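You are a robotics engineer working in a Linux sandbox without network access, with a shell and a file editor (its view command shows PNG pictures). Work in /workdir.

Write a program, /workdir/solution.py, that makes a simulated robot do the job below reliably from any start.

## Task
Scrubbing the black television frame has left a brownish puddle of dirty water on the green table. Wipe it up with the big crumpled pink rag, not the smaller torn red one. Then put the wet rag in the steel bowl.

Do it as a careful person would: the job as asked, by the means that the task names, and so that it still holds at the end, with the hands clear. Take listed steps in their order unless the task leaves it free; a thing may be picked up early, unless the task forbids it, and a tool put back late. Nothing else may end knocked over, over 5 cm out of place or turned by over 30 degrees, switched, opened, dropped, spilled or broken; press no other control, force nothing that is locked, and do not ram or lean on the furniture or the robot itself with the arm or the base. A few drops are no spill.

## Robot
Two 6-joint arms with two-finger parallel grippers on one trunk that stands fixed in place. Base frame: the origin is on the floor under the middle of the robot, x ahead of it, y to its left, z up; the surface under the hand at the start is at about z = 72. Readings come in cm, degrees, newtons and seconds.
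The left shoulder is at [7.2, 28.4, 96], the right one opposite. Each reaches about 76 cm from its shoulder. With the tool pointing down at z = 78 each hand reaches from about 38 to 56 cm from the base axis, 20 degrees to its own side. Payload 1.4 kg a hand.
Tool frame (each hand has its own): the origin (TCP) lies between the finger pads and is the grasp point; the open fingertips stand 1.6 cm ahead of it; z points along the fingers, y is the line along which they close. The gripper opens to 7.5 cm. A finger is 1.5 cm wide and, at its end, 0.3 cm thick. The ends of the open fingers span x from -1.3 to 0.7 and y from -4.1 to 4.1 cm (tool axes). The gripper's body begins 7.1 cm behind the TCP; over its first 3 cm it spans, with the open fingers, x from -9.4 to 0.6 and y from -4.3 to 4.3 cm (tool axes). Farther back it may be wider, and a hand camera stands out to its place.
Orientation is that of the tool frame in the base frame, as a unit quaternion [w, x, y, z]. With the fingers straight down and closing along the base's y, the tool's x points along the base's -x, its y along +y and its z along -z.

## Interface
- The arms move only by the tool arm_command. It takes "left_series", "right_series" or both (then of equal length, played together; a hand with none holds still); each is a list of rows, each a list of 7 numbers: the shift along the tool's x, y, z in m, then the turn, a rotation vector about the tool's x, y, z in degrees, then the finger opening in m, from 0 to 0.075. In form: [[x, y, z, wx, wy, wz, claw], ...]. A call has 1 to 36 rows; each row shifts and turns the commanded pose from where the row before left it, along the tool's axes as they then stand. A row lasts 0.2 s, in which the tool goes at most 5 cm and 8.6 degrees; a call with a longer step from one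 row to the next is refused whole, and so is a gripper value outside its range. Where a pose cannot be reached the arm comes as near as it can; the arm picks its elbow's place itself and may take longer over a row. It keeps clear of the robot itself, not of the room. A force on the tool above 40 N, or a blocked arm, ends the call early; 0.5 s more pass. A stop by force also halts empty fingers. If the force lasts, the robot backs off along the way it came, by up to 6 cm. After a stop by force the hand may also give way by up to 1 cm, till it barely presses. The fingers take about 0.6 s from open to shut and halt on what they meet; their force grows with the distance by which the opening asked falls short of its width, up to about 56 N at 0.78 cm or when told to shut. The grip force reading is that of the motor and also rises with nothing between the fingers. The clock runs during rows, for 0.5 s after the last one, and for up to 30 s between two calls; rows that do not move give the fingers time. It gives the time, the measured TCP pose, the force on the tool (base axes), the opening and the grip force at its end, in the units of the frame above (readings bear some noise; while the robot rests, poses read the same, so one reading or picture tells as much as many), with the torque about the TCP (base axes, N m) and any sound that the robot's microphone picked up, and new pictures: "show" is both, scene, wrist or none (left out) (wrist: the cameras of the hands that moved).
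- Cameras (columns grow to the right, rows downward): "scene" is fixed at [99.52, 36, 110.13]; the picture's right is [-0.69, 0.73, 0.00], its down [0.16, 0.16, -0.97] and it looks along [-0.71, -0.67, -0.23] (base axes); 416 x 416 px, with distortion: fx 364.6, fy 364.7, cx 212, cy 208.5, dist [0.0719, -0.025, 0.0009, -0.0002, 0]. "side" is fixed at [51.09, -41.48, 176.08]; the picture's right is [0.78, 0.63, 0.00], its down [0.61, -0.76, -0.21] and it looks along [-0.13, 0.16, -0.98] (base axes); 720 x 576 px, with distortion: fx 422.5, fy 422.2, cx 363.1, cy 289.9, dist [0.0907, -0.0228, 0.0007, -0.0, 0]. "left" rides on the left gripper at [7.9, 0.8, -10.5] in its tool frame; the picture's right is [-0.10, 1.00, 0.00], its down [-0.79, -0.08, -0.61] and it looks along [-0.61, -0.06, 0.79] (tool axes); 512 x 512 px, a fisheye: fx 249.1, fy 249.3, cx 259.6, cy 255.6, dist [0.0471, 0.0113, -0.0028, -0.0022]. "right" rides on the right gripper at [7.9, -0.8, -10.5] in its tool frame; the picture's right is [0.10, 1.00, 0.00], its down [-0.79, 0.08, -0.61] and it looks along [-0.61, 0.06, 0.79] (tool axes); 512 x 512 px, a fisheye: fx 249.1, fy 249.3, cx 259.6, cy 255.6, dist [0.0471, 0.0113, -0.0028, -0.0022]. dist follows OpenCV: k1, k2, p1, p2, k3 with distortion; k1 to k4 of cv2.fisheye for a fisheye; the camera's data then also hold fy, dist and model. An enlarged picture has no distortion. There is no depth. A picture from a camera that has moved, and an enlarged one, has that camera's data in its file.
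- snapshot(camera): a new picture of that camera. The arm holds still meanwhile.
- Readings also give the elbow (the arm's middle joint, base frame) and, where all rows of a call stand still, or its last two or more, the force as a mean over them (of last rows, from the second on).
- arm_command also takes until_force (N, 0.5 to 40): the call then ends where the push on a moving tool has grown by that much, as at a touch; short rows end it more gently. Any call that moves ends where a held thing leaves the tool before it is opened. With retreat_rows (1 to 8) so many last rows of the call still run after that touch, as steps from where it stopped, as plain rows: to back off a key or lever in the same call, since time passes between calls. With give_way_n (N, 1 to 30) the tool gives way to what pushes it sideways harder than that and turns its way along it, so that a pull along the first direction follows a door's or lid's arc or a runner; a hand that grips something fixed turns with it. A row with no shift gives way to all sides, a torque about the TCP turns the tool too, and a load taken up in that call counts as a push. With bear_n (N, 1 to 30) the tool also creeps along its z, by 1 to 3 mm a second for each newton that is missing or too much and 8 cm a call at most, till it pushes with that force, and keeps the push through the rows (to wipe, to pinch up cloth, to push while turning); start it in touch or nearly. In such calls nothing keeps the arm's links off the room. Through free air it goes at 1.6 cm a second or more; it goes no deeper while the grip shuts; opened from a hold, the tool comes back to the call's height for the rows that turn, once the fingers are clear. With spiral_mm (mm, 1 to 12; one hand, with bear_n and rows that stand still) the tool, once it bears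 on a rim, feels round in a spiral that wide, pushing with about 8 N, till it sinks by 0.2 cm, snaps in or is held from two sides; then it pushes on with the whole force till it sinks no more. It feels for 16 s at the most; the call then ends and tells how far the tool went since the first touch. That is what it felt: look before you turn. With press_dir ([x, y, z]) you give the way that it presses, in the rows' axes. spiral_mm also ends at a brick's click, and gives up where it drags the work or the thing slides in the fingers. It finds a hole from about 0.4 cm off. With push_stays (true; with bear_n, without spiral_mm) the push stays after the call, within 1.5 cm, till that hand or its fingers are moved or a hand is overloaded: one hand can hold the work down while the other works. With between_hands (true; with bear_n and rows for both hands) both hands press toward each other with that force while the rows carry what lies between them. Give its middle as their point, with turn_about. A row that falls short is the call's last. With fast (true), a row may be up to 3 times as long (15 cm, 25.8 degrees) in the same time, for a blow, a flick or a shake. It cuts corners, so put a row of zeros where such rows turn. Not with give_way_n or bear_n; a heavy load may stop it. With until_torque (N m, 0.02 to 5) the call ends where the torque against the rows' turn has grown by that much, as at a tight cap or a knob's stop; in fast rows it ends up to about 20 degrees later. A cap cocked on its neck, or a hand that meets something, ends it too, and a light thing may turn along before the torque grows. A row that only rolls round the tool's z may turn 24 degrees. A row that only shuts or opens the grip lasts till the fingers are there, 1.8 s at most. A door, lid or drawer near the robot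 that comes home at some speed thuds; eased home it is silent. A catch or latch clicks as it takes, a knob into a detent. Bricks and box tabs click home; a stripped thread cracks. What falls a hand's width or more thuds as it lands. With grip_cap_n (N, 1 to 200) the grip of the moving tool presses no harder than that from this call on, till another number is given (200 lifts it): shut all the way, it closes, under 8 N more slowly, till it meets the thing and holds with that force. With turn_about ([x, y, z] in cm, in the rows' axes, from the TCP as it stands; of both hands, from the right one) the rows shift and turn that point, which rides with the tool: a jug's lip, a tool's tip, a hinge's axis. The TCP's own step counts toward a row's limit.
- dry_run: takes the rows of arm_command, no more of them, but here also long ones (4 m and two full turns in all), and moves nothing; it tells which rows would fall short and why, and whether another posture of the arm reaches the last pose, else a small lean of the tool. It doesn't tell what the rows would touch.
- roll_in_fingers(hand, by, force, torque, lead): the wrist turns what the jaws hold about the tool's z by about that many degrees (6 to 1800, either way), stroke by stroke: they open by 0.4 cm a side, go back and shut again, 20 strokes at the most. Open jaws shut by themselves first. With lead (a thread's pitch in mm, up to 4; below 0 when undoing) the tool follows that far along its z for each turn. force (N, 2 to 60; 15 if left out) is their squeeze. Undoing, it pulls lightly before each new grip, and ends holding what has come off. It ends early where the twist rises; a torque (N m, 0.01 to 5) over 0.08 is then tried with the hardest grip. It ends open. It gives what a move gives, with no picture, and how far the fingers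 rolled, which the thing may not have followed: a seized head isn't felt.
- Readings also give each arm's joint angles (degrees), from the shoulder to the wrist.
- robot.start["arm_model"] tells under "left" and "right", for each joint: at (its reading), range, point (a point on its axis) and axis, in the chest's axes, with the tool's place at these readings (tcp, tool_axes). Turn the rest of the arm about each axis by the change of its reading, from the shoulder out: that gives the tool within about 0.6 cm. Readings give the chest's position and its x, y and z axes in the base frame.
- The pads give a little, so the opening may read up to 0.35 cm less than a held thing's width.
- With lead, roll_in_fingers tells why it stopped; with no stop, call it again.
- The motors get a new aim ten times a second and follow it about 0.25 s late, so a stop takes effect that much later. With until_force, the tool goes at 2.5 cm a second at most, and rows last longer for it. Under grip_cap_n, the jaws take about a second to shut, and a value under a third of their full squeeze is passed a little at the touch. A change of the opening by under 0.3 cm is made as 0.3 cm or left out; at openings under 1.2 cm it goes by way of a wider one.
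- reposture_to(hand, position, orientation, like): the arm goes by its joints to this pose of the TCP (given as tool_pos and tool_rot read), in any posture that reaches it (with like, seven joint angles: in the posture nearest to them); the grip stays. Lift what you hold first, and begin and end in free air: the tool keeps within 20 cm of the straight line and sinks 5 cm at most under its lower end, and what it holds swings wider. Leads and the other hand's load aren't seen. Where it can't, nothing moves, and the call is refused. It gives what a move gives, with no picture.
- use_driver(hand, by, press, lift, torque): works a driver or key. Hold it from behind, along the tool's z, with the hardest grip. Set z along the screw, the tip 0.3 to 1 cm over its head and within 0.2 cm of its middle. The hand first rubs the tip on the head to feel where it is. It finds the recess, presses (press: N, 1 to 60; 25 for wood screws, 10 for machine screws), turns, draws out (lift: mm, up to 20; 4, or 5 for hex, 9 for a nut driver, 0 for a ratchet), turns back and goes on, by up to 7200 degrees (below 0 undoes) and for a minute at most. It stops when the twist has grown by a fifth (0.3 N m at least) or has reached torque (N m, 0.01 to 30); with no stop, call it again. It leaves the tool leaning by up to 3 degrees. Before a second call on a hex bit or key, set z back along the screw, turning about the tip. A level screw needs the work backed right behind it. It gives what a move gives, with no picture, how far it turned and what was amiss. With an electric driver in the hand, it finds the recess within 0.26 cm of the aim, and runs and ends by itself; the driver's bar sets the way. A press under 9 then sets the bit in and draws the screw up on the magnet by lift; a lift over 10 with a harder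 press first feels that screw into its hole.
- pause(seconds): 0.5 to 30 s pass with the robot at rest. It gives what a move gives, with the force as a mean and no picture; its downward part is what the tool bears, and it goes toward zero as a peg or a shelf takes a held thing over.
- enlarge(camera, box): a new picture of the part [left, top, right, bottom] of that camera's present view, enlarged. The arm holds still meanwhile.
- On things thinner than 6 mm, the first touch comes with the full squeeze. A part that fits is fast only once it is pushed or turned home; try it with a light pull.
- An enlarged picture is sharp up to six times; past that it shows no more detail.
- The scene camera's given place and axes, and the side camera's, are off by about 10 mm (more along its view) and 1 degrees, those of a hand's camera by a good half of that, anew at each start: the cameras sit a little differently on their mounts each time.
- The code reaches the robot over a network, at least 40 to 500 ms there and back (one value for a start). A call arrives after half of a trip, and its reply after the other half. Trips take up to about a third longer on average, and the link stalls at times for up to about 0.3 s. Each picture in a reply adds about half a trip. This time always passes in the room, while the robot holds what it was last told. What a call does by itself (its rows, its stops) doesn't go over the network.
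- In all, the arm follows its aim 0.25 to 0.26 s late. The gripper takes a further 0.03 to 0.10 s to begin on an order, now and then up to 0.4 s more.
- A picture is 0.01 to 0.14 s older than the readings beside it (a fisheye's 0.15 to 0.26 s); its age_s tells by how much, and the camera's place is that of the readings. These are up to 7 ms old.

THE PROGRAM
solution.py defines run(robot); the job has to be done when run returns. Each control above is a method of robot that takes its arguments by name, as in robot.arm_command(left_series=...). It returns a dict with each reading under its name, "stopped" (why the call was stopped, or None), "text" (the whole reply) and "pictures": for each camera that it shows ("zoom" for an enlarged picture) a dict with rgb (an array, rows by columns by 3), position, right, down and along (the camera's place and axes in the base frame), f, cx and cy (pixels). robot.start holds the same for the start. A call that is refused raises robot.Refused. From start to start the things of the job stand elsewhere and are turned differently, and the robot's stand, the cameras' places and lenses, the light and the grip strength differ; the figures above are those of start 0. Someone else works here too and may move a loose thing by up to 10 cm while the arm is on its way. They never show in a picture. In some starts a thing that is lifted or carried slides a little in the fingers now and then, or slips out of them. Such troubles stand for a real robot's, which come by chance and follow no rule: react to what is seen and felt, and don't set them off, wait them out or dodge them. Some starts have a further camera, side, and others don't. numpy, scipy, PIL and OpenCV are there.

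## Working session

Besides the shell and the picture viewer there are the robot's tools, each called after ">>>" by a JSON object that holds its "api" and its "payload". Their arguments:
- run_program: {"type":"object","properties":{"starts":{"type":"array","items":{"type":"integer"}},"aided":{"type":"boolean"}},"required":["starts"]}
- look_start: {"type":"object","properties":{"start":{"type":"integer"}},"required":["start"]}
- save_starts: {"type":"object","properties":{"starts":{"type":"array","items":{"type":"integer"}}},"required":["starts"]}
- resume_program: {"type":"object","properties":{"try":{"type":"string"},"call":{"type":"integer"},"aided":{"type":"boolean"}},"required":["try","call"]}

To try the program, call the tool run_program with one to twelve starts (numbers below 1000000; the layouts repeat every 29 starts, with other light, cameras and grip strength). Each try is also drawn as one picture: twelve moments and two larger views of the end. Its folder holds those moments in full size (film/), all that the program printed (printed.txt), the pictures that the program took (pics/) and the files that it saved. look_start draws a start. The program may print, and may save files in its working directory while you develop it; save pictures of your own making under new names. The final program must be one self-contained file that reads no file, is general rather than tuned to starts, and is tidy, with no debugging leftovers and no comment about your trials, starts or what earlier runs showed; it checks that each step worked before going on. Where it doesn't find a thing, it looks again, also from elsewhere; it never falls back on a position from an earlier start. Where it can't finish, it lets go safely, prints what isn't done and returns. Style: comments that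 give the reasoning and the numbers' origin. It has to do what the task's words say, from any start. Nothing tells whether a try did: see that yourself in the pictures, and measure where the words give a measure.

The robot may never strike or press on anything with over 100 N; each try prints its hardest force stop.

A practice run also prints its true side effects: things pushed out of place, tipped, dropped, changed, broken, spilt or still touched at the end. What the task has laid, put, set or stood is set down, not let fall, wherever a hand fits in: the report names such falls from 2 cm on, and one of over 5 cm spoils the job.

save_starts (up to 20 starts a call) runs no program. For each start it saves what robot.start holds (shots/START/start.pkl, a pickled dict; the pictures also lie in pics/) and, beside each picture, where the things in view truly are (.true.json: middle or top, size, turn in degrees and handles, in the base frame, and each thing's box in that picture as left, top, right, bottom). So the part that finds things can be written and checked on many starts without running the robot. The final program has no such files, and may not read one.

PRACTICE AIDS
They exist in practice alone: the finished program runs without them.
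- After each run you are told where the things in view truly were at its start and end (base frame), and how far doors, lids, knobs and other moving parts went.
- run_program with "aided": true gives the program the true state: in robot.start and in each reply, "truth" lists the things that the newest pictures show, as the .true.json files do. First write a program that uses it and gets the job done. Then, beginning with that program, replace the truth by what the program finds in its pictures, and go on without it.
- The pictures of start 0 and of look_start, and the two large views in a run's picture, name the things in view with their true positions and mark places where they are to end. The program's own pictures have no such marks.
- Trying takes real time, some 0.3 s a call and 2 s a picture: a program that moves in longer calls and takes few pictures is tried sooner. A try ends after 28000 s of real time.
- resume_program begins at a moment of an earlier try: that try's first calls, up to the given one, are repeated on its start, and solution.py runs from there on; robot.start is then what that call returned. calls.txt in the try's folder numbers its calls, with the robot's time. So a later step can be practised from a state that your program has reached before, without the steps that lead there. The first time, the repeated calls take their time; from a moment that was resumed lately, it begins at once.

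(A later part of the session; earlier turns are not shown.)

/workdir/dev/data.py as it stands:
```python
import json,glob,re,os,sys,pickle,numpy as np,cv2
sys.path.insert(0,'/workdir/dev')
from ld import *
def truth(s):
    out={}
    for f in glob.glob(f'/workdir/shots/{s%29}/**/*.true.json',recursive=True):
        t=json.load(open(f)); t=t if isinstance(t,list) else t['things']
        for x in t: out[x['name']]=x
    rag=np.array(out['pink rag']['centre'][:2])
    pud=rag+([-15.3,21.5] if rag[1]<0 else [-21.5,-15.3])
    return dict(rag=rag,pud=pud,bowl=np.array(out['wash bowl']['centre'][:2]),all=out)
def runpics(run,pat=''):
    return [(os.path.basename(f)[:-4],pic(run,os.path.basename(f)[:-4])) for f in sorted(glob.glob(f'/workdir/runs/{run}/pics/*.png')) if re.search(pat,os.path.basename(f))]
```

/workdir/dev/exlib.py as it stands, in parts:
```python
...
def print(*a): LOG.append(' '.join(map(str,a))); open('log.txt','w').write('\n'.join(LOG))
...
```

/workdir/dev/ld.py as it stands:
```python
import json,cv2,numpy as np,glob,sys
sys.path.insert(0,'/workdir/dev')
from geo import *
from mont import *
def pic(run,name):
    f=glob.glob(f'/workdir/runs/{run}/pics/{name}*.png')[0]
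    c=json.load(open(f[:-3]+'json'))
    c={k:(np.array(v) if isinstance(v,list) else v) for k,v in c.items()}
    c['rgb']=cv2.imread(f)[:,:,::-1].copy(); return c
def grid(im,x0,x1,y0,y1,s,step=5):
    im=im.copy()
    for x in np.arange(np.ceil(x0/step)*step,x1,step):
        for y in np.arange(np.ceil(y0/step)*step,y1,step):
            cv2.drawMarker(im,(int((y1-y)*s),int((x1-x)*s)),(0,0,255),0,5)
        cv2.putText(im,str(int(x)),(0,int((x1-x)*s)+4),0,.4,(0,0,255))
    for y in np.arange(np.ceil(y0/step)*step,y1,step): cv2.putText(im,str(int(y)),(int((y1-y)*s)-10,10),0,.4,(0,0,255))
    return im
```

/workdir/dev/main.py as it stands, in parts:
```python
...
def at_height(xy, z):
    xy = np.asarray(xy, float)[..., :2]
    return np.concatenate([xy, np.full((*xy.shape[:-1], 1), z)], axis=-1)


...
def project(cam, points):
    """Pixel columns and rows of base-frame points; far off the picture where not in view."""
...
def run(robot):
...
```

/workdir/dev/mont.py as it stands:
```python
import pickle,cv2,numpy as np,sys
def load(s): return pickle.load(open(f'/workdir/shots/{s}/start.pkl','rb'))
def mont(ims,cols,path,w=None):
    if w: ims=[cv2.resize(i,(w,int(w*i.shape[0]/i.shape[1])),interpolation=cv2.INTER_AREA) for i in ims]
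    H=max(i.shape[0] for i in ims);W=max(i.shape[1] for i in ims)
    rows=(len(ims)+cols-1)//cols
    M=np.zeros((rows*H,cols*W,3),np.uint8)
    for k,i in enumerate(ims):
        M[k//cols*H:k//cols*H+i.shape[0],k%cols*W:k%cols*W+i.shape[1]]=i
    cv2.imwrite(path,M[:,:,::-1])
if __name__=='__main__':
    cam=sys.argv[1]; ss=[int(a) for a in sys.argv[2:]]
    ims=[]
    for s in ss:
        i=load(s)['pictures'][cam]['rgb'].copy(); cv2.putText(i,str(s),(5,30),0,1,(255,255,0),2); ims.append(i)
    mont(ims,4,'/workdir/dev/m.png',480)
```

```bash
cd /workdir && cat dev/mock.py; cat dev/build.sh; nproc
```

```text
import sys,os,copy,importlib.util,time
sys.path.insert(0,'/workdir/dev')
from data import *
from geo import Kin,Rot
os.makedirs('/tmp/mock',exist_ok=True);os.chdir('/tmp/mock')
sp=importlib.util.spec_from_file_location('m','/workdir/dev/main.py');M=importlib.util.module_from_spec(sp);sp.loader.exec_module(M)
class Refused(Exception):pass
class Mock:
    Refused=Refused
    def __init__(s,seed,side=True,slide=None,slip=None,miss=0,blind=False):
        s.start=load(seed%29);t=truth(seed);s.rng=np.random.default_rng(seed)
        if not side: del s.start['pictures']['side']
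        s.pud,s.rag,s.bowl=t['pud'],t['rag'].copy(),t['bowl'].copy();s.ragr=9.5;s.ragz=72.5
        s.B=np.eye(2) if t['rag'][1]<0 else np.array([[0,1.],[-1,0]])  # base->bench
        g=np.mgrid[-14:14:.25,-14:14:.25];s.wet=(g[0]/4.2)**2+(g[1]/3)**2<1;s.g=np.dstack(g)
        s.K={h:Kin(s.start,h) for h in('left','right')};s.q={h:s.K[h].at for h in s.K}
        s.p={h:np.array(s.start[h+'_tool_pos']) for h in s.K};s.R={h:Rot.from_quat(np.roll(s.start[h+'_tool_rot'],-1)).as_matrix() for h in s.K}
        s.mount={h:[s.R[h].T@(np.array(s.start['pictures'][h]['position'])-s.p[h])]+[s.R[h].T@s.start['pictures'][h][k] for k in('right','down','along')] for h in s.K}
        s.w={h:7.5 for h in s.K};s.held=None;s.t=0;s.slide,s.slip,s.miss=slide,slip,miss;s.n=0;s.issues=set();s.tv=99;s.gap=99;s.ims=[];s.carried=0
        s.err=Rot.from_rotvec(s.rng.normal(0,2.2,3),degrees=True).as_matrix();s.floor=73.6+s.rng.uniform(-1.2,1.2)
        if blind:
            for c in s.start['pictures'].values(): c['rgb']=c['rgb']*0+100
    def tvd(s,P):
        b=(P[...,:2]-s.pud)@s.B.T-[20,-5];u=b@[.53,.85];v=b@[.85,-.53]
        return np.linalg.norm(np.maximum(0,np.stack([abs(u-25)-25,abs(v-1.5)-3.5,P[...,2]-105],-1)),axis=-1)
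    def meas(s,h):
        p=s.p[h].copy();p[2]=max(p[2]+.3,s.floor);return p
    def arm_command(s,**k):
        h='left' if 'left_series' in k else 'right';rows=k[h+'_series'];assert 1<=len(rows)<=36;stop=None
        for r in rows:
            assert np.linalg.norm(r[:3])<=.05 and np.linalg.norm(r[3:6])<=8.6 and 0<=r[6]<=.075
            s.p[h]=s.p[h]+s.R[h]@np.array(r[:3])*100;s.R[h]=s.R[h]@Rot.from_rotvec(r[3:6],degrees=True).as_matrix();s.t+=.2;p=s.meas(h)
            if r[6]==0 and s.w[h]>1 and p[2]<76 and np.linalg.norm(p[:2]-s.rag)<s.ragr:
                if s.miss: s.miss-=1;s.rag=s.rag+2.5*s.R[h][:2,1]
                else: s.held=h
            if r[6]>0 and s.held==h: s.held=None;s.rag=p[:2].copy();s.ragr=5;s.relz=p[2]
            s.w[h]=r[6]*100 if r[6] else (.3 if s.held else 0)
            P=p+np.r_[M.hand_outline(s.w[h]),[[-4.4+a,b,z] for a,b in((4.5,0),(-4.5,0),(0,4.5),(0,-4.5)) for z in(-12,-17,-24)]]@s.R[h].T
            s.tvat=(np.round(p-[*s.pud,0]),int(s.tvd(P).argmin()),round(s.t)) if s.tvd(P).min()<s.tv else s.tvat;s.tv=min(s.tv,s.tvd(P).min());g=M.bowl_gap(P,s.bowl);s.gapat=(np.round(p-[*s.bowl,0]),round(s.t)) if g<s.gap else s.gapat;s.gap=min(s.gap,g)
            if s.held==h and p[2]<76: s.wet&=np.linalg.norm(s.g+s.pud-p[:2],axis=2)>2.2
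            if s.slide is not None and np.linalg.norm(p-[*s.bowl,76.5])<s.slide:
                a=s.rng.uniform(0,6.28);s.bowl=s.bowl+9*np.array([np.cos(a),np.sin(a)]);s.slide=None
            if s.held==h and p[2]>78:
                s.carried+=1
                if s.carried==s.slip: s.held=None;s.rag=p[:2].copy();s.ragr=6;s.w[h]=0;stop='slip';break
        s.q[h],e=s.K[h].ik(s.p[h],s.R[h],s.q[h])
        if e>.3:s.issues.add(f'ik{e:.1f}@{np.round(s.p[h])}')
        s.t+=.8;s.n+=1
        out={'time_s':s.t,'stopped':stop,'text':'','pictures':{}}
        for h in s.K: out.update({h+'_tool_pos':list(s.meas(h)),h+'_tool_rot':list(np.roll(Rot.from_matrix(s.R[h]).as_quat(),1)),h+'_width':s.w[h],h+'_force':0,h+'_gripper_force':0})
        return out
    def snapshot(s,camera):
        c=dict(s.start['pictures'][camera]);h=camera;s.t+=.4
        if h not in s.K: return {'pictures':{h:c}}
        p=s.meas(h);m=s.mount[h];c['position']=p+s.R[h]@m[0]
        for k,v in zip(('right','down','along'),m[1:]):c[k]=s.R[h]@v
        v,u=np.mgrid[:512:2,:512:2]+.5;x,y=(u-c['cx'])/c['f'],(v-c['cy'])/c['fy'];rd=np.hypot(x,y)+1e-9
        T=np.linspace(0,1.6,400);k=c['dist'];th=np.interp(rd,T*(1+k[0]*T**2+k[1]*T**4+k[2]*T**6+k[3]*T**8),T)
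        d=(np.sin(th)*x/rd)[...,None]*c['right']+(np.sin(th)*y/rd)[...,None]*c['down']+np.cos(th)[...,None]*c['along']
        d=d@s.err.T;e=p+s.err@(c['position']-p)
        hit=lambda z:e[:2]+d[...,:2]*((z-e[2])/np.minimum(d[...,2],-1e-3))[...,None]
        xy=hit(72);b=(xy-s.pud)@s.B.T;D=b@[.78,.63];N=b@[.63,-.78];im=np.zeros((256,256,3),'u1');im[:]=(170,160,155)
        b2=(hit(25)-s.pud)@s.B.T;D2=b2@[.78,.63];N2=b2@[.63,-.78];im[(N2>-20)&(N2<25)&(D2<-10)&(D2>-45)]=30
        im[((N>-36)&(N<0)&(abs(D)<60))|((N>=0)&(N<70)&(D>-19)&(D<60))]=(172,195,185);im[abs(N)<.15]=(60,70,55)
        im[(N>1)&(N<18)&(D>18)&(D<46)]=(60,60,70)
        t=(b-[5.3,2.7])@[.93,-.36];im[(t>0)&(t<18)&(abs((b-[5.3,2.7])@[.36,.93])<.6)]=(190,120,240)
        i=np.clip(((xy-s.pud+14)*4).astype(int),0,111);im[s.wet[i[...,0],i[...,1]]]=(140,143,100)
        inb=np.linalg.norm(hit(81)-s.bowl,axis=2)<10;rin=np.linalg.norm(s.rag-s.bowl)<8
        if not s.held and not rin: im[np.linalg.norm(hit(73)-s.rag,axis=2)<s.ragr]=(185,85,125)
        for z in np.arange(72,min(105,e[2]-1),1.): im[(s.tvd(np.dstack([hit(z),np.full((256,256),z)]))==0)]=35
        im[inb]=(130,128,128)
        if not s.held and rin: im[inb&(np.linalg.norm(hit(75)-s.bowl,axis=2)<5)]=(185,85,125)
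        if s.held==h:
            tip=p+s.err@s.R[h]@[0,0,1.6]
            for dz,r in((1,1.5),(4,3),(8,5),(11,5.5)):
                C=tip-[0,0,dz];C[2]=max(C[2],73);q=C-e;im[(d@q>0)&(q@q-(d@q)**2<r*r)]=(185,85,125)
        im[(v>330)|((v>228)&(abs(abs(u-256)-s.w[h]*9.5-(v-228)*.3)<(v-228)*.35))]=45;im[th>1.1]=0
        c['rgb']=cv2.resize(im,(512,512));s.ims.append(c['rgb']);return {'pictures':{h:c}}
def go(seed,**k):
    M.LOG.clear();r=Mock(seed,**k);t=time.time();print(seed,k,end=' ');sys.stdout.flush()
    import io,contextlib;o=io.StringIO()
    with contextlib.redirect_stdout(o): M.run(r)
    print(f"wet {r.wet.sum()/16:.1f} off {np.linalg.norm(r.rag-r.bowl):.1f} z{getattr(r,'relz',0):.0f} tv {r.tv:.1f} {r.tvat if r.tv<4 else ''} gap {r.gap:.1f} {r.gapat if r.gap<1.5 else ''} calls {r.n} pics {len(r.ims)} t {r.t:.0f}",list(r.issues)[:2],o.getvalue().split('wipes')[0].replace('\n',' '),'w'+o.getvalue().split('wipes')[1][:2],'SEARCH'*any('SEARCH' in l for l in M.LOG));return r
if __name__=='__main__':
    for a in sys.argv[1:]:
        a=a.split(',');r=go(int(a[0]),**{x.split('=')[0]:eval(x.split('=')[1]) for x in a[1:]})
    mont(r.ims[:24],6,'/workdir/dev/m.png',256)
#!/bin/bash
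# build.sh dev|final
cd /workdir
if [ "$1" = final ]; then grep -v '#D$' dev/main.py > solution.py; else cp dev/main.py solution.py; fi
python3 -m py_compile solution.py && echo built $1
2
```

```bash
cd /workdir && time python3 dev/mock.py 14,slide=16 26,slide=18 26,slide=25 15,slide=20 0,slide=20 4,slide=12 3,slip=20 3,slip=5 8,slip=60 22,slip=30 5,miss=2 7,side=False 14,side=False 9,blind=True 22,blind=True 2>&1 | tail -40
```

```text
14 {'slide': 16} wet 0.0 off 0.4 z77 tv 4.0 (array([16., 12., 81.]), 55, 16) gap 2.7  calls 39 pics 21 t 92 []  w 1 SEARCH
26 {'slide': 18} wet 10.2 off 1.0 z77 tv 4.5  gap 0.9 (array([11.,  3., 74.]), 44) calls 137 pics 46 t 361 [] Not done: the puddle is not wiped up.  w 7 
26 {'slide': 25} wet 10.2 off 0.8 z77 tv 4.6  gap 1.6  calls 35 pics 16 t 88 []  w 1 
15 {'slide': 20} wet 0.0 off 0.7 z77 tv 7.8  gap 2.5  calls 43 pics 18 t 108 []  w 2 
0 {'slide': 20} wet 1.1 off 0.1 z77 tv 9.3  gap 3.0  calls 34 pics 17 t 82 []  w 1 
4 {'slide': 12} wet 0.0 off 0.2 z77 tv 8.0  gap 1.8  calls 48 pics 23 t 118 []  w 2 SEARCH
3 {'slip': 20} wet 0.0 off 1.0 z77 tv 8.2  gap 2.0  calls 56 pics 28 t 148 []  w 3 SEARCH
3 {'slip': 5} wet 0.0 off 1.0 z77 tv 8.2  gap 2.0  calls 56 pics 27 t 147 []  w 3 SEARCH
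8 {'slip': 60} wet 0.0 off 0.7 z77 tv 6.7  gap 1.6  calls 52 pics 25 t 124 []  w 2 
22 {'slip': 30} wet 0.0 off 0.6 z77 tv 2.5 (array([10., 13., 86.]), 17, 15) gap 2.4  calls 38 pics 22 t 95 []  w 1 SEARCH
5 {'miss': 2} wet 0.0 off 0.4 z77 tv 3.3 (array([ 16., -17.,  79.]), 23, 42) gap 2.8  calls 60 pics 21 t 128 []  w 2 
7 {'side': False} wet 0.5 off 0.1 z77 tv 9.6  gap 3.0  calls 32 pics 15 t 78 []  w 1 
14 {'side': False} wet 0.0 off 0.4 z77 tv 4.0 (array([16., 12., 81.]), 55, 16) gap 2.8  calls 32 pics 15 t 76 []  w 1 
9 {'blind': True} wet 0.6 off 0.3 z77 tv 8.0  gap 2.3  calls 34 pics 18 t 80 []  w 1 SEARCH
22 {'blind': True} wet 0.0 off 0.6 z77 tv 2.9 (array([17., 15., 82.]), 55, 22) gap 2.6  calls 36 pics 21 t 86 []  w 1 SEARCH
real	1m17.893s
user	1m15.350s
sys	0m0.927s
```

```bash
cd /workdir && dev/build.sh dev && ls runs | tail -3 && python3 -c "
for s in (101,109,113,102,89,98,100,104,107,116,117,119): print(s,s%29,end='; ')"
```

```text
built dev
008_start5
008_start8
008_start9
101 14; 109 22; 113 26; 102 15; 89 2; 98 11; 100 13; 104 17; 107 20; 116 0; 117 1; 119 3; 
```

>>> {"api": "run_program", "payload": {"starts": [101,109,113,102,89,98,100,104,107,116,117,119]}}

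```text
start 101: the program ran to its end; ended at 188 s after 82 calls; force stops 0; side effects: none; picture: runs/009_start101/film.png
truly, at the start (base frame, cm): pink rag middle [74.0, 43.9, 73.0], its own corners [[65.3, 44.7, 72.6], [77.7, 34.5, 72.1], [86.9, 52.1, 72.1], [73.5, 54.0, 72.1]], 77% lying open; wash bowl middle [34.9, 7.4, 76.5], turned 118.0 degrees; television front frame middle [36.6, 57.8, 88.4], turned -26.0 degrees; purple toothbrush middle [53.2, 42.6, 72.8], turned 69.0 degrees; television channel up key middle [43.0, 61.8, 74.4], slid to -0.0 (shut 0.0, open 0.2); television channel down key middle [41.3, 62.6, 74.4], slid to -0.0 (shut 0.0, open 0.2); television volume up key middle [39.6, 63.5, 74.4], slid to -0.0 (shut 0.0, open 0.2); television volume down key middle [37.9, 64.3, 74.4], slid to -0.0 (shut 0.0, open 0.2); television menu key middle [36.2, 65.2, 74.4], slid to -0.0 (shut 0.0, open 0.2); television power key middle [34.5, 66.0, 74.4], slid to -0.0 (shut 0.0, open 0.2)
truly, at the end (base frame, cm): pink rag middle [34.3, 7.8, 74.9], its own corners [[39.9, 11.4, 76.7], [32.5, 6.9, 78.0], [35.1, 7.5, 72.4], [32.5, 7.6, 76.0]], 22% lying open; wash bowl middle [34.9, 7.4, 76.5], turned 118.0 degrees; purple toothbrush middle [53.2, 42.6, 72.8], turned 69.0 degrees; television front frame middle [36.6, 57.8, 88.4], turned -26.0 degrees; television channel up key middle [43.0, 61.8, 74.4], slid to -0.0 (shut 0.0, open 0.2); small red screwdriver middle [61.5, 57.2, 72.6], turned 77.0 degrees; steel scriber middle [65.1, 43.4, 72.3], turned 66.0 degrees
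truly, parts that move: television channel up key slides from 0 (shut) to 2 (open) mm: -0 at the start, -0 to -0 on the way, -0 at the end; television channel down key slides from 0 (shut) to 2 (open) mm: -0 at the start, -0 to -0 on the way, -0 at the end; television volume up key slides from 0 (shut) to 2 (open) mm: -0 at the start, -0 to -0 on the way, -0 at the end; television volume down key slides from 0 (shut) to 2 (open) mm: -0 at the start, -0 to -0 on the way, -0 at the end; television menu key slides from 0 (shut) to 2 (open) mm: -0 at the start, -0 to -0 on the way, -0 at the end; television power key slides from 0 (shut) to 2 (open) mm: -0 at the start, -0 to -0 on the way, -0 at the end; pliers handle turns from 0 (shut) to 32 (open) degrees: 0.1 at the start, 0.1 to 0.1 on the way, 0.1 at the end
wipes 4 left 0.265625 misses 0 t 187.7

start 109: the program ran to its end; ended at 198 s after 95 calls; force stops 0; side effects: none; picture: runs/009_start109/film.png
truly, at the start (base frame, cm): pink rag middle [67.0, 50.9, 73.0], its own corners [[58.2, 51.8, 72.6], [70.6, 41.6, 72.1], [79.8, 59.2, 72.1], [66.4, 61.0, 72.1]], 77% lying open; wash bowl middle [28.4, 11.3, 76.5], turned -70.0 degrees; television front frame middle [29.5, 64.8, 88.4], turned -26.0 degrees; purple toothbrush middle [46.1, 49.6, 72.8], turned 69.0 degrees; television channel up key middle [36.0, 68.9, 74.4], slid to -0.0 (shut 0.0, open 0.2); television channel down key middle [34.3, 69.7, 74.4], slid to -0.0 (shut 0.0, open 0.2); television volume up key middle [32.6, 70.5, 74.4], slid to -0.0 (shut 0.0, open 0.2)
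truly, at the end (base frame, cm): pink rag middle [28.2, 9.9, 74.8], its own corners [[28.6, 12.4, 72.5], [27.4, 5.5, 74.9], [29.9, 4.9, 76.6], [27.0, 9.7, 73.2]], 21% lying open; wash bowl middle [28.4, 11.3, 76.5], turned -70.0 degrees; purple toothbrush middle [46.1, 49.6, 72.8], turned 69.0 degrees; television front frame middle [29.5, 64.8, 88.4], turned -26.0 degrees; steel scriber middle [58.0, 50.5, 72.3], turned 66.0 degrees; small red screwdriver middle [54.5, 64.2, 72.6], turned 77.0 degrees
truly, parts that move: television channel up key slides from 0 (shut) to 2 (open) mm: -0 at the start, -0 to -0 on the way, -0 at the end; television channel down key slides from 0 (shut) to 2 (open) mm: -0 at the start, -0 to -0 on the way, -0 at the end; television volume up key slides from 0 (shut) to 2 (open) mm: -0 at the start, -0 to -0 on the way, -0 at the end; television volume down key slides from 0 (shut) to 2 (open) mm: -0 at the start, -0 to -0 on the way, -0 at the end; television menu key slides from 0 (shut) to 2 (open) mm: -0 at the start, -0 to -0 on the way, -0 at the end; television power key slides from 0 (shut) to 2 (open) mm: -0 at the start, -0 to -0 on the way, -0 at the end; pliers handle turns from 0 (shut) to 32 (open) degrees: 0.1 at the start, 0.1 to 0.1 on the way, 0.1 at the end; front box flap turns from -90 (shut) to 112 (open) degrees: 112.2 at the start, 112.2 to 112.2 on the way, 112.2 at the end
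wipes 5 left 0.734375 misses 0 t 198.0

start 113: the program ran to its end; ended at 135 s after 70 calls; force stops 0; side effects: none; picture: runs/009_start113/film.png
truly, at the start (base frame, cm): pink rag middle [61.5, -49.3, 73.0], its own corners [[62.4, -40.6, 72.6], [52.2, -52.9, 72.1], [69.7, -62.2, 72.1], [71.6, -48.7, 72.1]], 77% lying open; wash bowl middle [31.3, -21.2, 76.5], turned -21.0 degrees; purple toothbrush middle [60.2, -28.4, 72.8], turned -21.0 degrees; steel scriber middle [61.0, -40.3, 72.3], turned -24.0 degrees
truly, at the end (base frame, cm): pink rag middle [30.8, -20.2, 74.6], its own corners [[30.5, -16.4, 73.2], [30.0, -25.5, 72.8], [37.8, -22.4, 74.9], [35.2, -20.5, 72.4]], 21% lying open; wash bowl middle [31.3, -21.2, 76.5], turned -21.0 degrees; purple toothbrush middle [61.2, -28.7, 72.8], turned -24.0 degrees; steel scriber middle [61.0, -40.3, 72.3], turned -24.0 degrees; small red screwdriver middle [74.8, -36.8, 72.6], turned -13.0 degrees; pliers handle middle [67.2, -44.2, 72.6], turned to 0.1 degrees (shut 0.0, open 32.0)
truly, parts that move: pliers handle turns from 0 (shut) to 32 (open) degrees: 0.1 at the start, 0.1 to 0.1 on the way, 0.1 at the end; television channel up key slides from 0 (shut) to 2 (open) mm: -0 at the start, -0 to -0 on the way, -0 at the end; television channel down key slides from 0 (shut) to 2 (open) mm: -0 at the start, -0 to -0 on the way, -0 at the end; television volume up key slides from 0 (shut) to 2 (open) mm: -0 at the start, -0 to -0 on the way, -0 at the end; front box flap turns from -90 (shut) to 112 (open) degrees: 112.2 at the start, 112.2 to 112.2 on the way, 112.2 at the end
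wipes 3 left 0.0 misses 0 t 135.3

start 102: the program ran to its end; ended at 102 s after 60 calls; force stops 0; side effects: none; picture: runs/009_start102/film.png
truly, at the start (base frame, cm): pink rag middle [65.1, -45.8, 73.0], its own corners [[65.9, -37.0, 72.6], [55.7, -49.4, 72.1], [73.3, -58.6, 72.1], [75.1, -45.2, 72.1]], 77% lying open; wash bowl middle [31.7, -16.5, 76.5], turned 56.0 degrees; purple toothbrush middle [63.8, -24.9, 72.8], turned -21.0 degrees; steel scriber middle [64.6, -36.8, 72.3], turned -24.0 degrees
truly, at the end (base frame, cm): pink rag middle [31.6, -14.5, 74.2], its own corners [[31.9, -13.4, 72.8], [29.1, -17.6, 72.4], [33.2, -12.6, 72.5], [35.7, -11.7, 74.7]], 19% lying open; wash bowl middle [31.7, -16.5, 76.5], turned 56.0 degrees; purple toothbrush middle [63.9, -24.7, 72.8], turned -24.0 degrees; steel scriber middle [64.6, -36.8, 72.3], turned -24.0 degrees
truly, parts that move: pliers handle turns from 0 (shut) to 32 (open) degrees: 0.1 at the start, 0.1 to 0.1 on the way, 0.1 at the end; television channel up key slides from 0 (shut) to 2 (open) mm: -0 at the start, -0 to -0 on the way, -0 at the end; television channel down key slides from 0 (shut) to 2 (open) mm: -0 at the start, -0 to -0 on the way, -0 at the end; television volume up key slides from 0 (shut) to 2 (open) mm: -0 at the start, -0 to -0 on the way, -0 at the end; television volume down key slides from 0 (shut) to 2 (open) mm: -0 at the start, -0 to -0 on the way, -0 at the end; television menu key slides from 0 (shut) to 2 (open) mm: -0 at the start, -0 to -0 on the way, -0 at the end; television power key slides from 0 (shut) to 2 (open) mm: -0 at the start, -0 to -0 on the way, -0 at the end; front box flap turns from -90 (shut)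 to 112 (open) degrees: 112.2 at the start, 112.2 to 112.2 on the way, 112.2 at the end
wipes 2 left 0.0 misses 0 t 101.7

start 89: the program ran to its end; ended at 137 s after 75 calls; force stops 0; side effects: none; picture: runs/009_start89/film.png
truly, at the start (base frame, cm): pink rag middle [72.1, -45.8, 73.0], its own corners [[73.0, -37.0, 72.6], [62.8, -49.4, 72.1], [80.3, -58.6, 72.1], [82.2, -45.2, 72.1]], 77% lying open; wash bowl middle [35.8, -9.3, 76.5], turned -40.0 degrees; purple toothbrush middle [70.8, -24.9, 72.8], turned -21.0 degrees
truly, at the end (base frame, cm): pink rag middle [34.4, -13.0, 75.2], its own corners [[30.6, -13.8, 75.6], [33.0, -16.3, 80.3], [32.2, -16.0, 75.9], [37.9, -9.7, 72.4]], 16% lying open; wash bowl middle [35.8, -9.3, 76.5], turned -40.0 degrees
truly, parts that move: pliers handle turns from 0 (shut) to 32 (open) degrees: 0.1 at the start, 0.1 to 0.1 on the way, 0.1 at the end; television power key slides from 0 (shut) to 2 (open) mm: -0 at the start, -0 to -0 on the way, -0 at the end; television channel up key slides from 0 (shut) to 2 (open) mm: -0 at the start, -0 to -0 on the way, -0 at the end; television channel down key slides from 0 (shut) to 2 (open) mm: -0 at the start, -0 to -0 on the way, -0 at the end; television volume up key slides from 0 (shut) to 2 (open) mm: -0 at the start, -0 to -0 on the way, -0 at the end; television volume down key slides from 0 (shut) to 2 (open) mm: -0 at the start, -0 to -0 on the way, -0 at the end; television menu key slides from 0 (shut) to 2 (open) mm: -0 at the start, -0 to -0 on the way, -0 at the end
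wipes 3 left 0.0 misses 0 t 136.4

start 98: the program ran to its end; ended at 109 s after 64 calls; force stops 0; side effects: none; picture: runs/009_start98/film.png
truly, at the start (base frame, cm): pink rag middle [72.1, -45.8, 73.0], its own corners [[73.0, -37.0, 72.6], [62.8, -49.4, 72.1], [80.3, -58.6, 72.1], [82.2, -45.2, 72.1]], 77% lying open; wash bowl middle [42.3, -7.5, 76.5], turned 51.0 degrees
truly, at the end (base frame, cm): pink rag middle [42.2, -7.8, 75.0], its own corners [[38.8, -7.5, 73.8], [43.1, -11.3, 73.1], [39.6, -11.3, 73.5], [42.5, -2.4, 73.4]], 17% lying open; wash bowl middle [42.3, -7.5, 76.5], turned 51.0 degrees
truly, parts that move: pliers handle turns from 0 (shut) to 32 (open) degrees: 0.1 at the start, 0.1 to 0.1 on the way, 0.1 at the end; television channel up key slides from 0 (shut) to 2 (open) mm: -0 at the start, -0 to -0 on the way, -0 at the end; television channel down key slides from 0 (shut) to 2 (open) mm: -0 at the start, -0 to -0 on the way, -0 at the end; television volume up key slides from 0 (shut) to 2 (open) mm: -0 at the start, -0 to -0 on the way, -0 at the end; television volume down key slides from 0 (shut) to 2 (open) mm: -0 at the start, -0 to -0 on the way, -0 at the end; television menu key slides from 0 (shut) to 2 (open) mm: -0 at the start, -0 to -0 on the way, -0 at the end; front box flap turns from -90 (shut) to 112 (open) degrees: 112.2 at the start, 112.2 to 112.2 on the way, 112.2 at the end
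wipes 2 left 0.0 misses 0 t 108.7

start 100: the program ran to its end; ended at 246 s after 128 calls; force stops 0; side effects: none; picture: runs/009_start100/film.png
truly, at the start (base frame, cm): pink rag middle [72.1, -45.8, 73.0], its own corners [[73.0, -37.0, 72.6], [62.8, -49.4, 72.1], [80.3, -58.6, 72.1], [82.2, -45.2, 72.1]], 77% lying open; wash bowl middle [34.4, -7.0, 76.5], turned 7.0 degrees
truly, at the end (base frame, cm): pink rag middle [35.0, -8.5, 74.7], its own corners [[33.7, -5.9, 75.7], [33.9, -10.2, 76.3], [33.0, -12.1, 73.8], [35.9, -6.0, 72.4]], 18% lying open; wash bowl middle [34.4, -7.0, 76.5], turned 7.0 degrees
truly, parts that move: pliers handle turns from 0 (shut) to 32 (open) degrees: 0.1 at the start, 0.1 to 0.2 on the way, 0.2 at the end; television channel up key slides from 0 (shut) to 2 (open) mm: -0 at the start, -0 to -0 on the way, -0 at the end; television channel down key slides from 0 (shut) to 2 (open) mm: -0 at the start, -0 to -0 on the way, -0 at the end; television volume up key slides from 0 (shut) to 2 (open) mm: -0 at the start, -0 to -0 on the way, -0 at the end; television volume down key slides from 0 (shut) to 2 (open) mm: -0 at the start, -0 to -0 on the way, -0 at the end; television menu key slides from 0 (shut) to 2 (open) mm: -0 at the start, -0 to -0 on the way, -0 at the end; television power key slides from 0 (shut) to 2 (open) mm: -0 at the start, -0 to -0 on the way, -0 at the end
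Not done: the puddle is not wiped up.
wipes 7 left 4.65625 misses 0 t 246.0

start 104: the program ran to its end; ended at 97 s after 57 calls; force stops 0; side effects: none; picture: runs/009_start104/film.png
truly, at the start (base frame, cm): pink rag middle [72.1, -45.8, 73.0], its own corners [[73.0, -37.0, 72.6], [62.8, -49.4, 72.1], [80.3, -58.6, 72.1], [82.2, -45.2, 72.1]], 77% lying open; wash bowl middle [38.3, -8.1, 76.5], turned 153.0 degrees
truly, at the end (base frame, cm): pink rag middle [38.9, -7.9, 74.2], its own corners [[34.5, -6.2, 72.6], [39.3, -12.5, 73.4], [39.5, -12.1, 72.4], [40.6, -2.7, 74.1]], 20% lying open; wash bowl middle [38.3, -8.1, 76.5], turned 153.0 degrees
truly, parts that move: pliers handle turns from 0 (shut) to 32 (open) degrees: 0.1 at the start, 0.1 to 0.1 on the way, 0.1 at the end; television power key slides from 0 (shut) to 2 (open) mm: -0 at the start, -0 to -0 on the way, -0 at the end; television channel up key slides from 0 (shut) to 2 (open) mm: -0 at the start, -0 to -0 on the way, -0 at the end; television channel down key slides from 0 (shut) to 2 (open) mm: -0 at the start, -0 to -0 on the way, -0 at the end; television volume up key slides from 0 (shut) to 2 (open) mm: -0 at the start, -0 to -0 on the way, -0 at the end; television volume down key slides from 0 (shut) to 2 (open) mm: -0 at the start, -0 to -0 on the way, -0 at the end; television menu key slides from 0 (shut) to 2 (open) mm: -0 at the start, -0 to -0 on the way, -0 at the end; front box flap turns from -90 (shut) to 112 (open) degrees: 112.2 at the start, 112.2 to 112.2 on the way, 112.2 at the end
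wipes 2 left 0.0 misses 0 t 96.6

start 107: the program ran to its end; ended at 178 s after 84 calls; force stops 0; side effects: none; picture: runs/009_start107/film.png
truly, at the start (base frame, cm): pink rag middle [72.1, -45.8, 73.0], its own corners [[73.0, -37.0, 72.6], [62.8, -49.4, 72.1], [80.3, -58.6, 72.1], [82.2, -45.2, 72.1]], 77% lying open; wash bowl middle [30.6, -13.4, 76.5], turned 108.0 degrees
truly, at the end (base frame, cm): pink rag middle [31.0, -14.3, 74.7], its own corners [[26.5, -15.6, 73.5], [29.4, -16.0, 79.7], [30.6, -15.6, 72.7], [33.1, -11.8, 72.4]], 18% lying open; wash bowl middle [30.6, -13.4, 76.5], turned 108.0 degrees
truly, parts that move: pliers handle turns from 0 (shut) to 32 (open) degrees: 0.1 at the start, 0.1 to 0.1 on the way, 0.1 at the end; television channel up key slides from 0 (shut) to 2 (open) mm: -0 at the start, -0 to -0 on the way, -0 at the end; television channel down key slides from 0 (shut) to 2 (open) mm: -0 at the start, -0 to -0 on the way, -0 at the end; television volume up key slides from 0 (shut) to 2 (open) mm: -0 at the start, -0 to -0 on the way, -0 at the end; television volume down key slides from 0 (shut) to 2 (open) mm: -0 at the start, -0 to -0 on the way, -0 at the end; television menu key slides from 0 (shut) to 2 (open) mm: -0 at the start, -0 to -0 on the way, -0 at the end; front box flap turns from -90 (shut) to 112 (open) degrees: 112.2 at the start, 112.2 to 112.2 on the way, 112.2 at the end; television power key slides from 0 (shut) to 2 (open) mm: -0 at the start, -0 to -0 on the way, -0 at the end
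wipes 4 left 0.734375 misses 0 t 177.4

start 116: the program ran to its end; ended at 137 s after 69 calls; force stops 1, the hardest at 40 N; side effects: none; picture: runs/009_start116/film.png
truly, at the start (base frame, cm): pink rag middle [58.0, -59.9, 73.0], its own corners [[58.8, -51.2, 72.6], [48.7, -63.5, 72.1], [66.2, -72.8, 72.1], [68.1, -59.3, 72.1]], 77% lying open; wash bowl middle [33.0, -9.8, 76.5], turned -32.0 degrees; purple toothbrush middle [56.7, -39.0, 72.8], turned -21.0 degrees
truly, at the end (base frame, cm): pink rag middle [32.5, -10.8, 74.2], its own corners [[29.3, -13.0, 73.2], [34.3, -10.4, 73.1], [36.8, -8.4, 72.5], [31.9, -10.1, 72.9]], 17% lying open; wash bowl middle [33.0, -9.8, 76.5], turned -32.0 degrees; purple toothbrush middle [56.7, -39.0, 72.8], turned -21.0 degrees; steel scriber middle [57.5, -50.9, 72.3], turned -24.0 degrees; small red screwdriver middle [71.3, -47.4, 72.6], turned -13.0 degrees
truly, parts that move: pliers handle turns from 0 (shut) to 32 (open) degrees: 0.1 at the start, 0.1 to 0.1 on the way, 0.1 at the end; television channel up key slides from 0 (shut) to 2 (open) mm: -0 at the start, -0 to -0 on the way, -0 at the end; television channel down key slides from 0 (shut) to 2 (open) mm: -0 at the start, -0 to -0 on the way, -0 at the end; front box flap turns from -90 (shut) to 112 (open) degrees: 112.2 at the start, 112.2 to 112.2 on the way, 112.2 at the end
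wipes 3 left 0.0 misses 0 t 136.5

start 117: the program ran to its end; ended at 140 s after 78 calls; force stops 0; side effects: none; picture: runs/009_start117/film.png
truly, at the start (base frame, cm): pink rag middle [65.1, -45.8, 73.0], its own corners [[65.9, -37.0, 72.6], [55.7, -49.4, 72.1], [73.3, -58.6, 72.1], [75.1, -45.2, 72.1]], 77% lying open; wash bowl middle [42.1, 2.1, 76.5], turned -42.0 degrees; purple toothbrush middle [63.8, -24.9, 72.8], turned -21.0 degrees
truly, at the end (base frame, cm): pink rag middle [40.4, 3.4, 74.9], its own corners [[39.1, 8.0, 75.8], [40.1, -1.8, 72.9], [43.8, 5.8, 72.6], [43.3, 7.7, 74.4]], 25% lying open; wash bowl middle [42.1, 2.1, 76.5], turned -42.0 degrees; purple toothbrush middle [64.4, -24.5, 72.8], turned -29.0 degrees; steel scriber middle [64.6, -36.8, 72.3], turned -24.0 degrees
truly, parts that move: pliers handle turns from 0 (shut) to 32 (open) degrees: 0.1 at the start, 0.1 to 0.1 on the way, 0.1 at the end; television channel up key slides from 0 (shut) to 2 (open) mm: -0 at the start, -0 to -0 on the way, -0 at the end; television channel down key slides from 0 (shut) to 2 (open) mm: -0 at the start, -0 to -0 on the way, -0 at the end; front box flap turns from -90 (shut) to 112 (open) degrees: 112.2 at the start, 112.2 to 112.2 on the way, 112.2 at the end
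wipes 3 left 0.265625 misses 0 t 139.7

start 119: the program ran to its end; ended at 116 s after 67 calls; force stops 0; side effects: none; picture: runs/009_start119/film.png
truly, at the start (base frame, cm): pink rag middle [61.5, -49.3, 73.0], its own corners [[62.4, -40.6, 72.6], [52.2, -52.9, 72.1], [69.7, -62.2, 72.1], [71.6, -48.7, 72.1]], 77% lying open; wash bowl middle [37.8, -3.5, 76.5], turned -22.0 degrees; purple toothbrush middle [60.2, -28.4, 72.8], turned -21.0 degrees
truly, at the end (base frame, cm): pink rag middle [37.0, -5.2, 75.0], its own corners [[32.1, -9.2, 76.9], [37.6, -8.5, 73.4], [45.1, -2.3, 75.8], [40.5, -5.4, 72.4]], 20% lying open; wash bowl middle [37.8, -3.5, 76.5], turned -22.0 degrees; purple toothbrush middle [60.2, -28.4, 72.8], turned -21.0 degrees; steel scriber middle [61.0, -40.3, 72.3], turned -24.0 degrees; small red screwdriver middle [74.8, -36.8, 72.6], turned -13.0 degrees; pliers handle middle [67.2, -44.2, 72.6], turned to 0.1 degrees (shut 0.0, open 32.0)
truly, parts that move: pliers handle turns from 0 (shut) to 32 (open) degrees: 0.1 at the start, 0.1 to 0.1 on the way, 0.1 at the end; television power key slides from 0 (shut) to 2 (open) mm: -0 at the start, -0 to -0 on the way, -0 at the end; television channel up key slides from 0 (shut) to 2 (open) mm: -0 at the start, -0 to -0 on the way, -0 at the end; front box flap turns from -90 (shut) to 112 (open) degrees: 112.2 at the start, 112.2 to 112.2 on the way, 112.2 at the end; television channel down key slides from 0 (shut) to 2 (open) mm: -0 at the start, -0 to -0 on the way, -0 at the end; television volume up key slides from 0 (shut) to 2 (open) mm: -0 at the start, -0 to -0 on the way, -0 at the end
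wipes 3 left 0.0 misses 0 t 115.8
```

```bash
cd /workdir && for s in 100 101 109 107; do echo == $s; grep -E "^(inspect|wipe at|water|view shift|STOP|SEARCH|puddle|pinch|in bowl)" runs/009_start$s/log.txt; done; ls runs/009_start100/pics | grep png | tr '\n' ' '; cat dev/pm.py dev/data.py
```

```text
== 100
puddle [ 59.88 -22.62]
puddle low [ 59.23 -22.71]
water 44.25 clutter 66 6.73
pinch at [ 66.93 -47.44] middle [ 78.05 -49.09] area 441.75 spare 19.05 inset 1.8
pinch at [ 67.93 -44.06] middle [ 80.54 -48.45] area 553.5 spare 15.84 inset 1.8
view shift [ 54.57 -40.1   95.  ] [ 3.02 -1.08]
wipe at [ 59.23 -22.71] extra 0
wipe at [ 59.23 -22.71] extra 0
inspect [ 54.57 -40.1   95.  ] area 43.17 judged 1.0
wipe at [ 60.23 -19.71] extra 0
wipe at [ 60.23 -19.71] extra 0
inspect [ 54.57 -40.1   95.  ] area 34.67 judged 1.0
wipe at [ 61.23 -19.71] extra 0
wipe at [ 61.23 -19.71] extra 0
inspect [ 54.57 -40.1   95.  ] area 24.11 judged 1.0
wipe at [ 67.23 -25.21] extra 0
wipe at [ 67.23 -25.21] extra 0
inspect [ 54.57 -40.1   95.  ] area 12.28 judged 1.0
wipe at [ 60.73 -18.71] extra 0
wipe at [ 60.73 -18.71] extra 0
inspect [ 54.57 -40.1   95.  ] area 5.66 judged 1.0
wipe at [ 60.23 -18.71] extra 0
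wipe at [ 60.23 -18.71] extra 0
inspect [ 54.57 -40.1   95.  ] area 5.0 judged 1.0
wipe at [ 60.73 -18.71] extra 0
wipe at [ 60.73 -18.71] extra 0
inspect [ 54.57 -40.1   95.  ] area 4.66 judged 1.0
in bowl 49.0 outside 0.0
== 101
puddle [52.64 28.38]
puddle low [52.45 28.69]
water 43.0 clutter 54 6.64
pinch at [68.16 40.89] middle [75.87 44.11] area 289.75 spare 4.39 inset 1.6
pinch at [68.69 40.08] middle [75.79 43.76] area 294.5 spare 5.19 inset 2.5
view shift [36.86 37.69 95.  ] [ 1.61 -0.71]
wipe at [52.45 28.69] extra 0
wipe at [52.45 28.69] extra 0
inspect [36.86 37.69 95.  ] area 37.66 judged 0.99
wipe at [50.45 28.19] extra 0
wipe at [50.45 28.19] extra 0
inspect [36.86 37.69 95.  ] area 24.84 judged 0.98
wipe at [49.95 26.19] extra 0
wipe at [49.95 26.19] extra 0
inspect [36.86 37.69 95.  ] area 9.39 judged 0.98
wipe at [47.95 28.69] extra 0
wipe at [47.95 28.69] extra 0
inspect [36.86 37.69 95.  ] area 0.27 judged 0.98
in bowl 43.25 outside 0.0
== 109
puddle [46.31 33.81]
puddle low [45.8  34.27]
water 39.25 clutter 64 6.09
pinch at [66.49 48.87] middle [71.09 50.3 ] area 309.75 spare 5.63 inset 5.1
pinch at [66.09 50.3 ] middle [72.01 51.59] area 341.5 spare 4.43 inset 4.7
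view shift [50.46 16.89 95.  ] [ 1.12 -2.31]
wipe at [45.8  33.77] extra 0
wipe at [45.8  33.77] extra 0
inspect [50.46 16.89 95.  ] area 35.28 judged 0.9
wipe at [45.8  32.77] extra 0
wipe at [45.8  32.77] extra 0
inspect [50.46 16.89 95.  ] area 18.8 judged 0.98
wipe at [45.8  30.77] extra 0
wipe at [45.8  30.77] extra 0
inspect [50.46 16.89 95.  ] area 10.62 judged 0.98
wipe at [43.8  33.27] extra 0
wipe at [43.8  33.27] extra 0
inspect [50.46 16.89 95.  ] area 4.25 judged 0.98
wipe at [46.8  28.77] extra 0
wipe at [46.8  28.77] extra 0
inspect [50.46 16.89 95.  ] area 0.73 judged 0.98
in bowl 49.5 outside 0.0
== 107
puddle [ 57.   -24.25]
puddle low [ 57.14 -24.25]
water 38.62 clutter 71 6.17
pinch at [ 67.1  -46.75] middle [ 68.44 -47.25] area 231.25 spare 9.03 inset 7.0
pinch at [ 67.39 -46.23] middle [ 70.16 -47.16] area 230.5 spare 9.03 inset 5.6
view shift [ 52.49 -41.64  95.  ] [-1.21 -1.18]
wipe at [ 56.64 -24.25] extra 0
wipe at [ 56.64 -24.25] extra 0
inspect [ 52.49 -41.64  95.  ] area 29.67 judged 0.99
wipe at [ 57.64 -22.75] extra 0
wipe at [ 57.64 -22.75] extra 0
inspect [ 52.49 -41.64  95.  ] area 12.7 judged 1.0
wipe at [ 58.64 -20.25] extra 0
wipe at [ 58.64 -20.25] extra 0
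inspect [ 52.49 -41.64  95.  ] area 4.83 judged 1.0
wipe at [ 58.14 -19.75] extra 0
wipe at [ 58.14 -19.75] extra 0
inspect [ 52.49 -41.64  95.  ] area 0.73 judged 1.0
in bowl 31.5 outside 0.0
000_left.png 000_right.png 000_scene.png 000_side.png 004_right.png 006_right.png 009_right.png 014_right.png 016_right.png 025_right.png 028_right.png 030_right.png 033_right.png 044_right.png 047_right.png 049_right.png 061_right.png 064_right.png 067_right.png 078_right.png 081_right.png 083_right.png 095_right.png 097_right.png 100_right.png 111_right.png 113_right.png 115_right.png 126_right.png 129_right.png 131_right.png 132_right.png 141_right.png 145_right.png 147_right.png 149_right.png 151_right.png 153_right.png 157_right.png import sys,glob,cv2,os
sys.path.insert(0,'/workdir/dev')
from mont import mont
d=glob.glob(f'/workdir/runs/{sys.argv[1]}')[0]; pat=sys.argv[2] if len(sys.argv)>2 else ''
cols=int(sys.argv[3]) if len(sys.argv)>3 else 4; w=int(sys.argv[4]) if len(sys.argv)>4 else 400
import re
ims=[]
for f in sorted(glob.glob(d+'/pics/*.png')):
    b=os.path.basename(f)
    if b.startswith('000') or not re.search(pat,b): continue
    i=cv2.imread(f)[:,:,::-1].copy(); cv2.putText(i,b[:-4],(5,25),0,.8,(255,255,0),2); ims.append(i)
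mont(ims,cols,'/workdir/dev/m.png',w)
import json,glob,re,os,sys,pickle,numpy as np,cv2
sys.path.insert(0,'/workdir/dev')
from ld import *
def truth(s):
    out={}
    for f in glob.glob(f'/workdir/shots/{s%29}/**/*.true.json',recursive=True):
        t=json.load(open(f)); t=t if isinstance(t,list) else t['things']
        for x in t: out[x['name']]=x
    rag=np.array(out['pink rag']['centre'][:2])
    pud=rag+([-15.3,21.5] if rag[1]<0 else [-21.5,-15.3])
    return dict(rag=rag,pud=pud,bowl=np.array(out['wash bowl']['centre'][:2]),all=out)
def runpics(run,pat=''):
    return [(os.path.basename(f)[:-4],pic(run,os.path.basename(f)[:-4])) for f in sorted(glob.glob(f'/workdir/runs/{run}/pics/*.png')) if re.search(pat,os.path.basename(f))]
```

View /workdir/runs/009_start100/film.png

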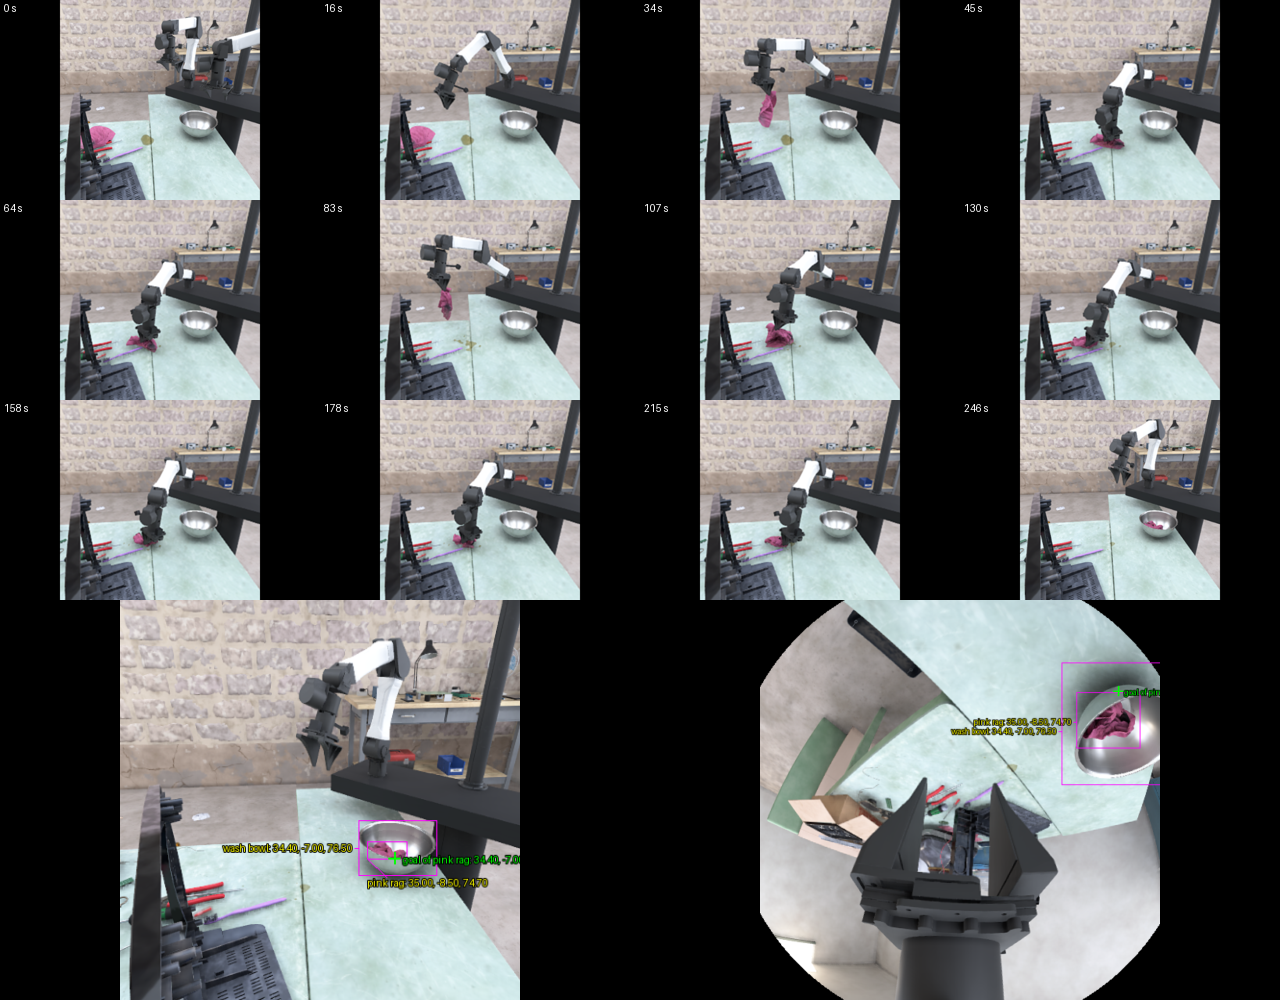

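```bash
cd /workdir && cat > dev/wet.py <<'E'
import sys,re,importlib.util
sys.path.insert(0,'/workdir/dev')
from data import *
from mont import mont
sp=importlib.util.spec_from_file_location('m','/workdir/dev/main.py');M=importlib.util.module_from_spec(sp);sp.loader.exec_module(M)
def nums(s): return [float(x) for x in re.findall(r'-?\d+\.?\d*',s)]
def views(run,half=13,sc=8):
    L=open(f'/workdir/runs/{run}/log.txt').read().split('\n')
    pud=np.array(nums([l for l in L if l.startswith('puddle')][-1].replace('None','')) or nums([l for l in L if l.startswith('puddle')][-2]))
    vs=nums([l for l in L if l.startswith('view shift')][0]); look=np.array(vs[:3]); shift=np.array(vs[3:])
    W=[np.array(nums(l)[:2]) for l in L if l.startswith('wipe at')][1::2]
    ins=[np.array(nums(l)[:3]) for l in L if l.startswith('inspect')]
    out=[];k=0
    for n,c in runpics(run):
        if n.startswith('000'): continue
        p=np.array(c['position'])
        if 'along' not in c or p[2]<98 or p[2]>111: continue
        if min(np.linalg.norm(p[:2]-q[:2]) for q in ins+[look])>10.5: continue
        if not 14<np.linalg.norm(p[:2]-pud)<30: continue
        ax=[m+np.arange(-half,half,1/sc) for m in pud+shift]
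        xy=np.dstack(np.meshgrid(*ax,indexing='ij'))
        u,v=M.project(c,M.at_height(xy,72))
        im=cv2.remap(np.ascontiguousarray(c['rgb']),u.astype('f4'),v.astype('f4'),cv2.INTER_LINEAR)
        if k<len(W):
            q=((W[k]-pud+half)*sc).astype(int); cv2.circle(im,(int(q[1]),int(q[0])),int(2.5*sc),(255,0,0),1)
        k+=1
        im=im[::-1,::-1].copy()
        cv2.putText(im,run[9:]+' '+n[:3],(3,14),0,.5,(0,0,255),1); out.append(im)
    return out
if __name__=='__main__':
    rows=[views(r) for r in sys.argv[1:]]; n=max(map(len,rows))
    im=np.vstack([np.hstack(r+[r[0]*0]*(n-len(r))) for r in rows]); cv2.imwrite('/workdir/dev/m.png',im[:,:,::-1]); print(im.shape)
E
python3 dev/wet.py 009_start100 009_start101 009_start109 009_start107 009_start89 009_start113
```

```text
(1248, 1248, 3)
```

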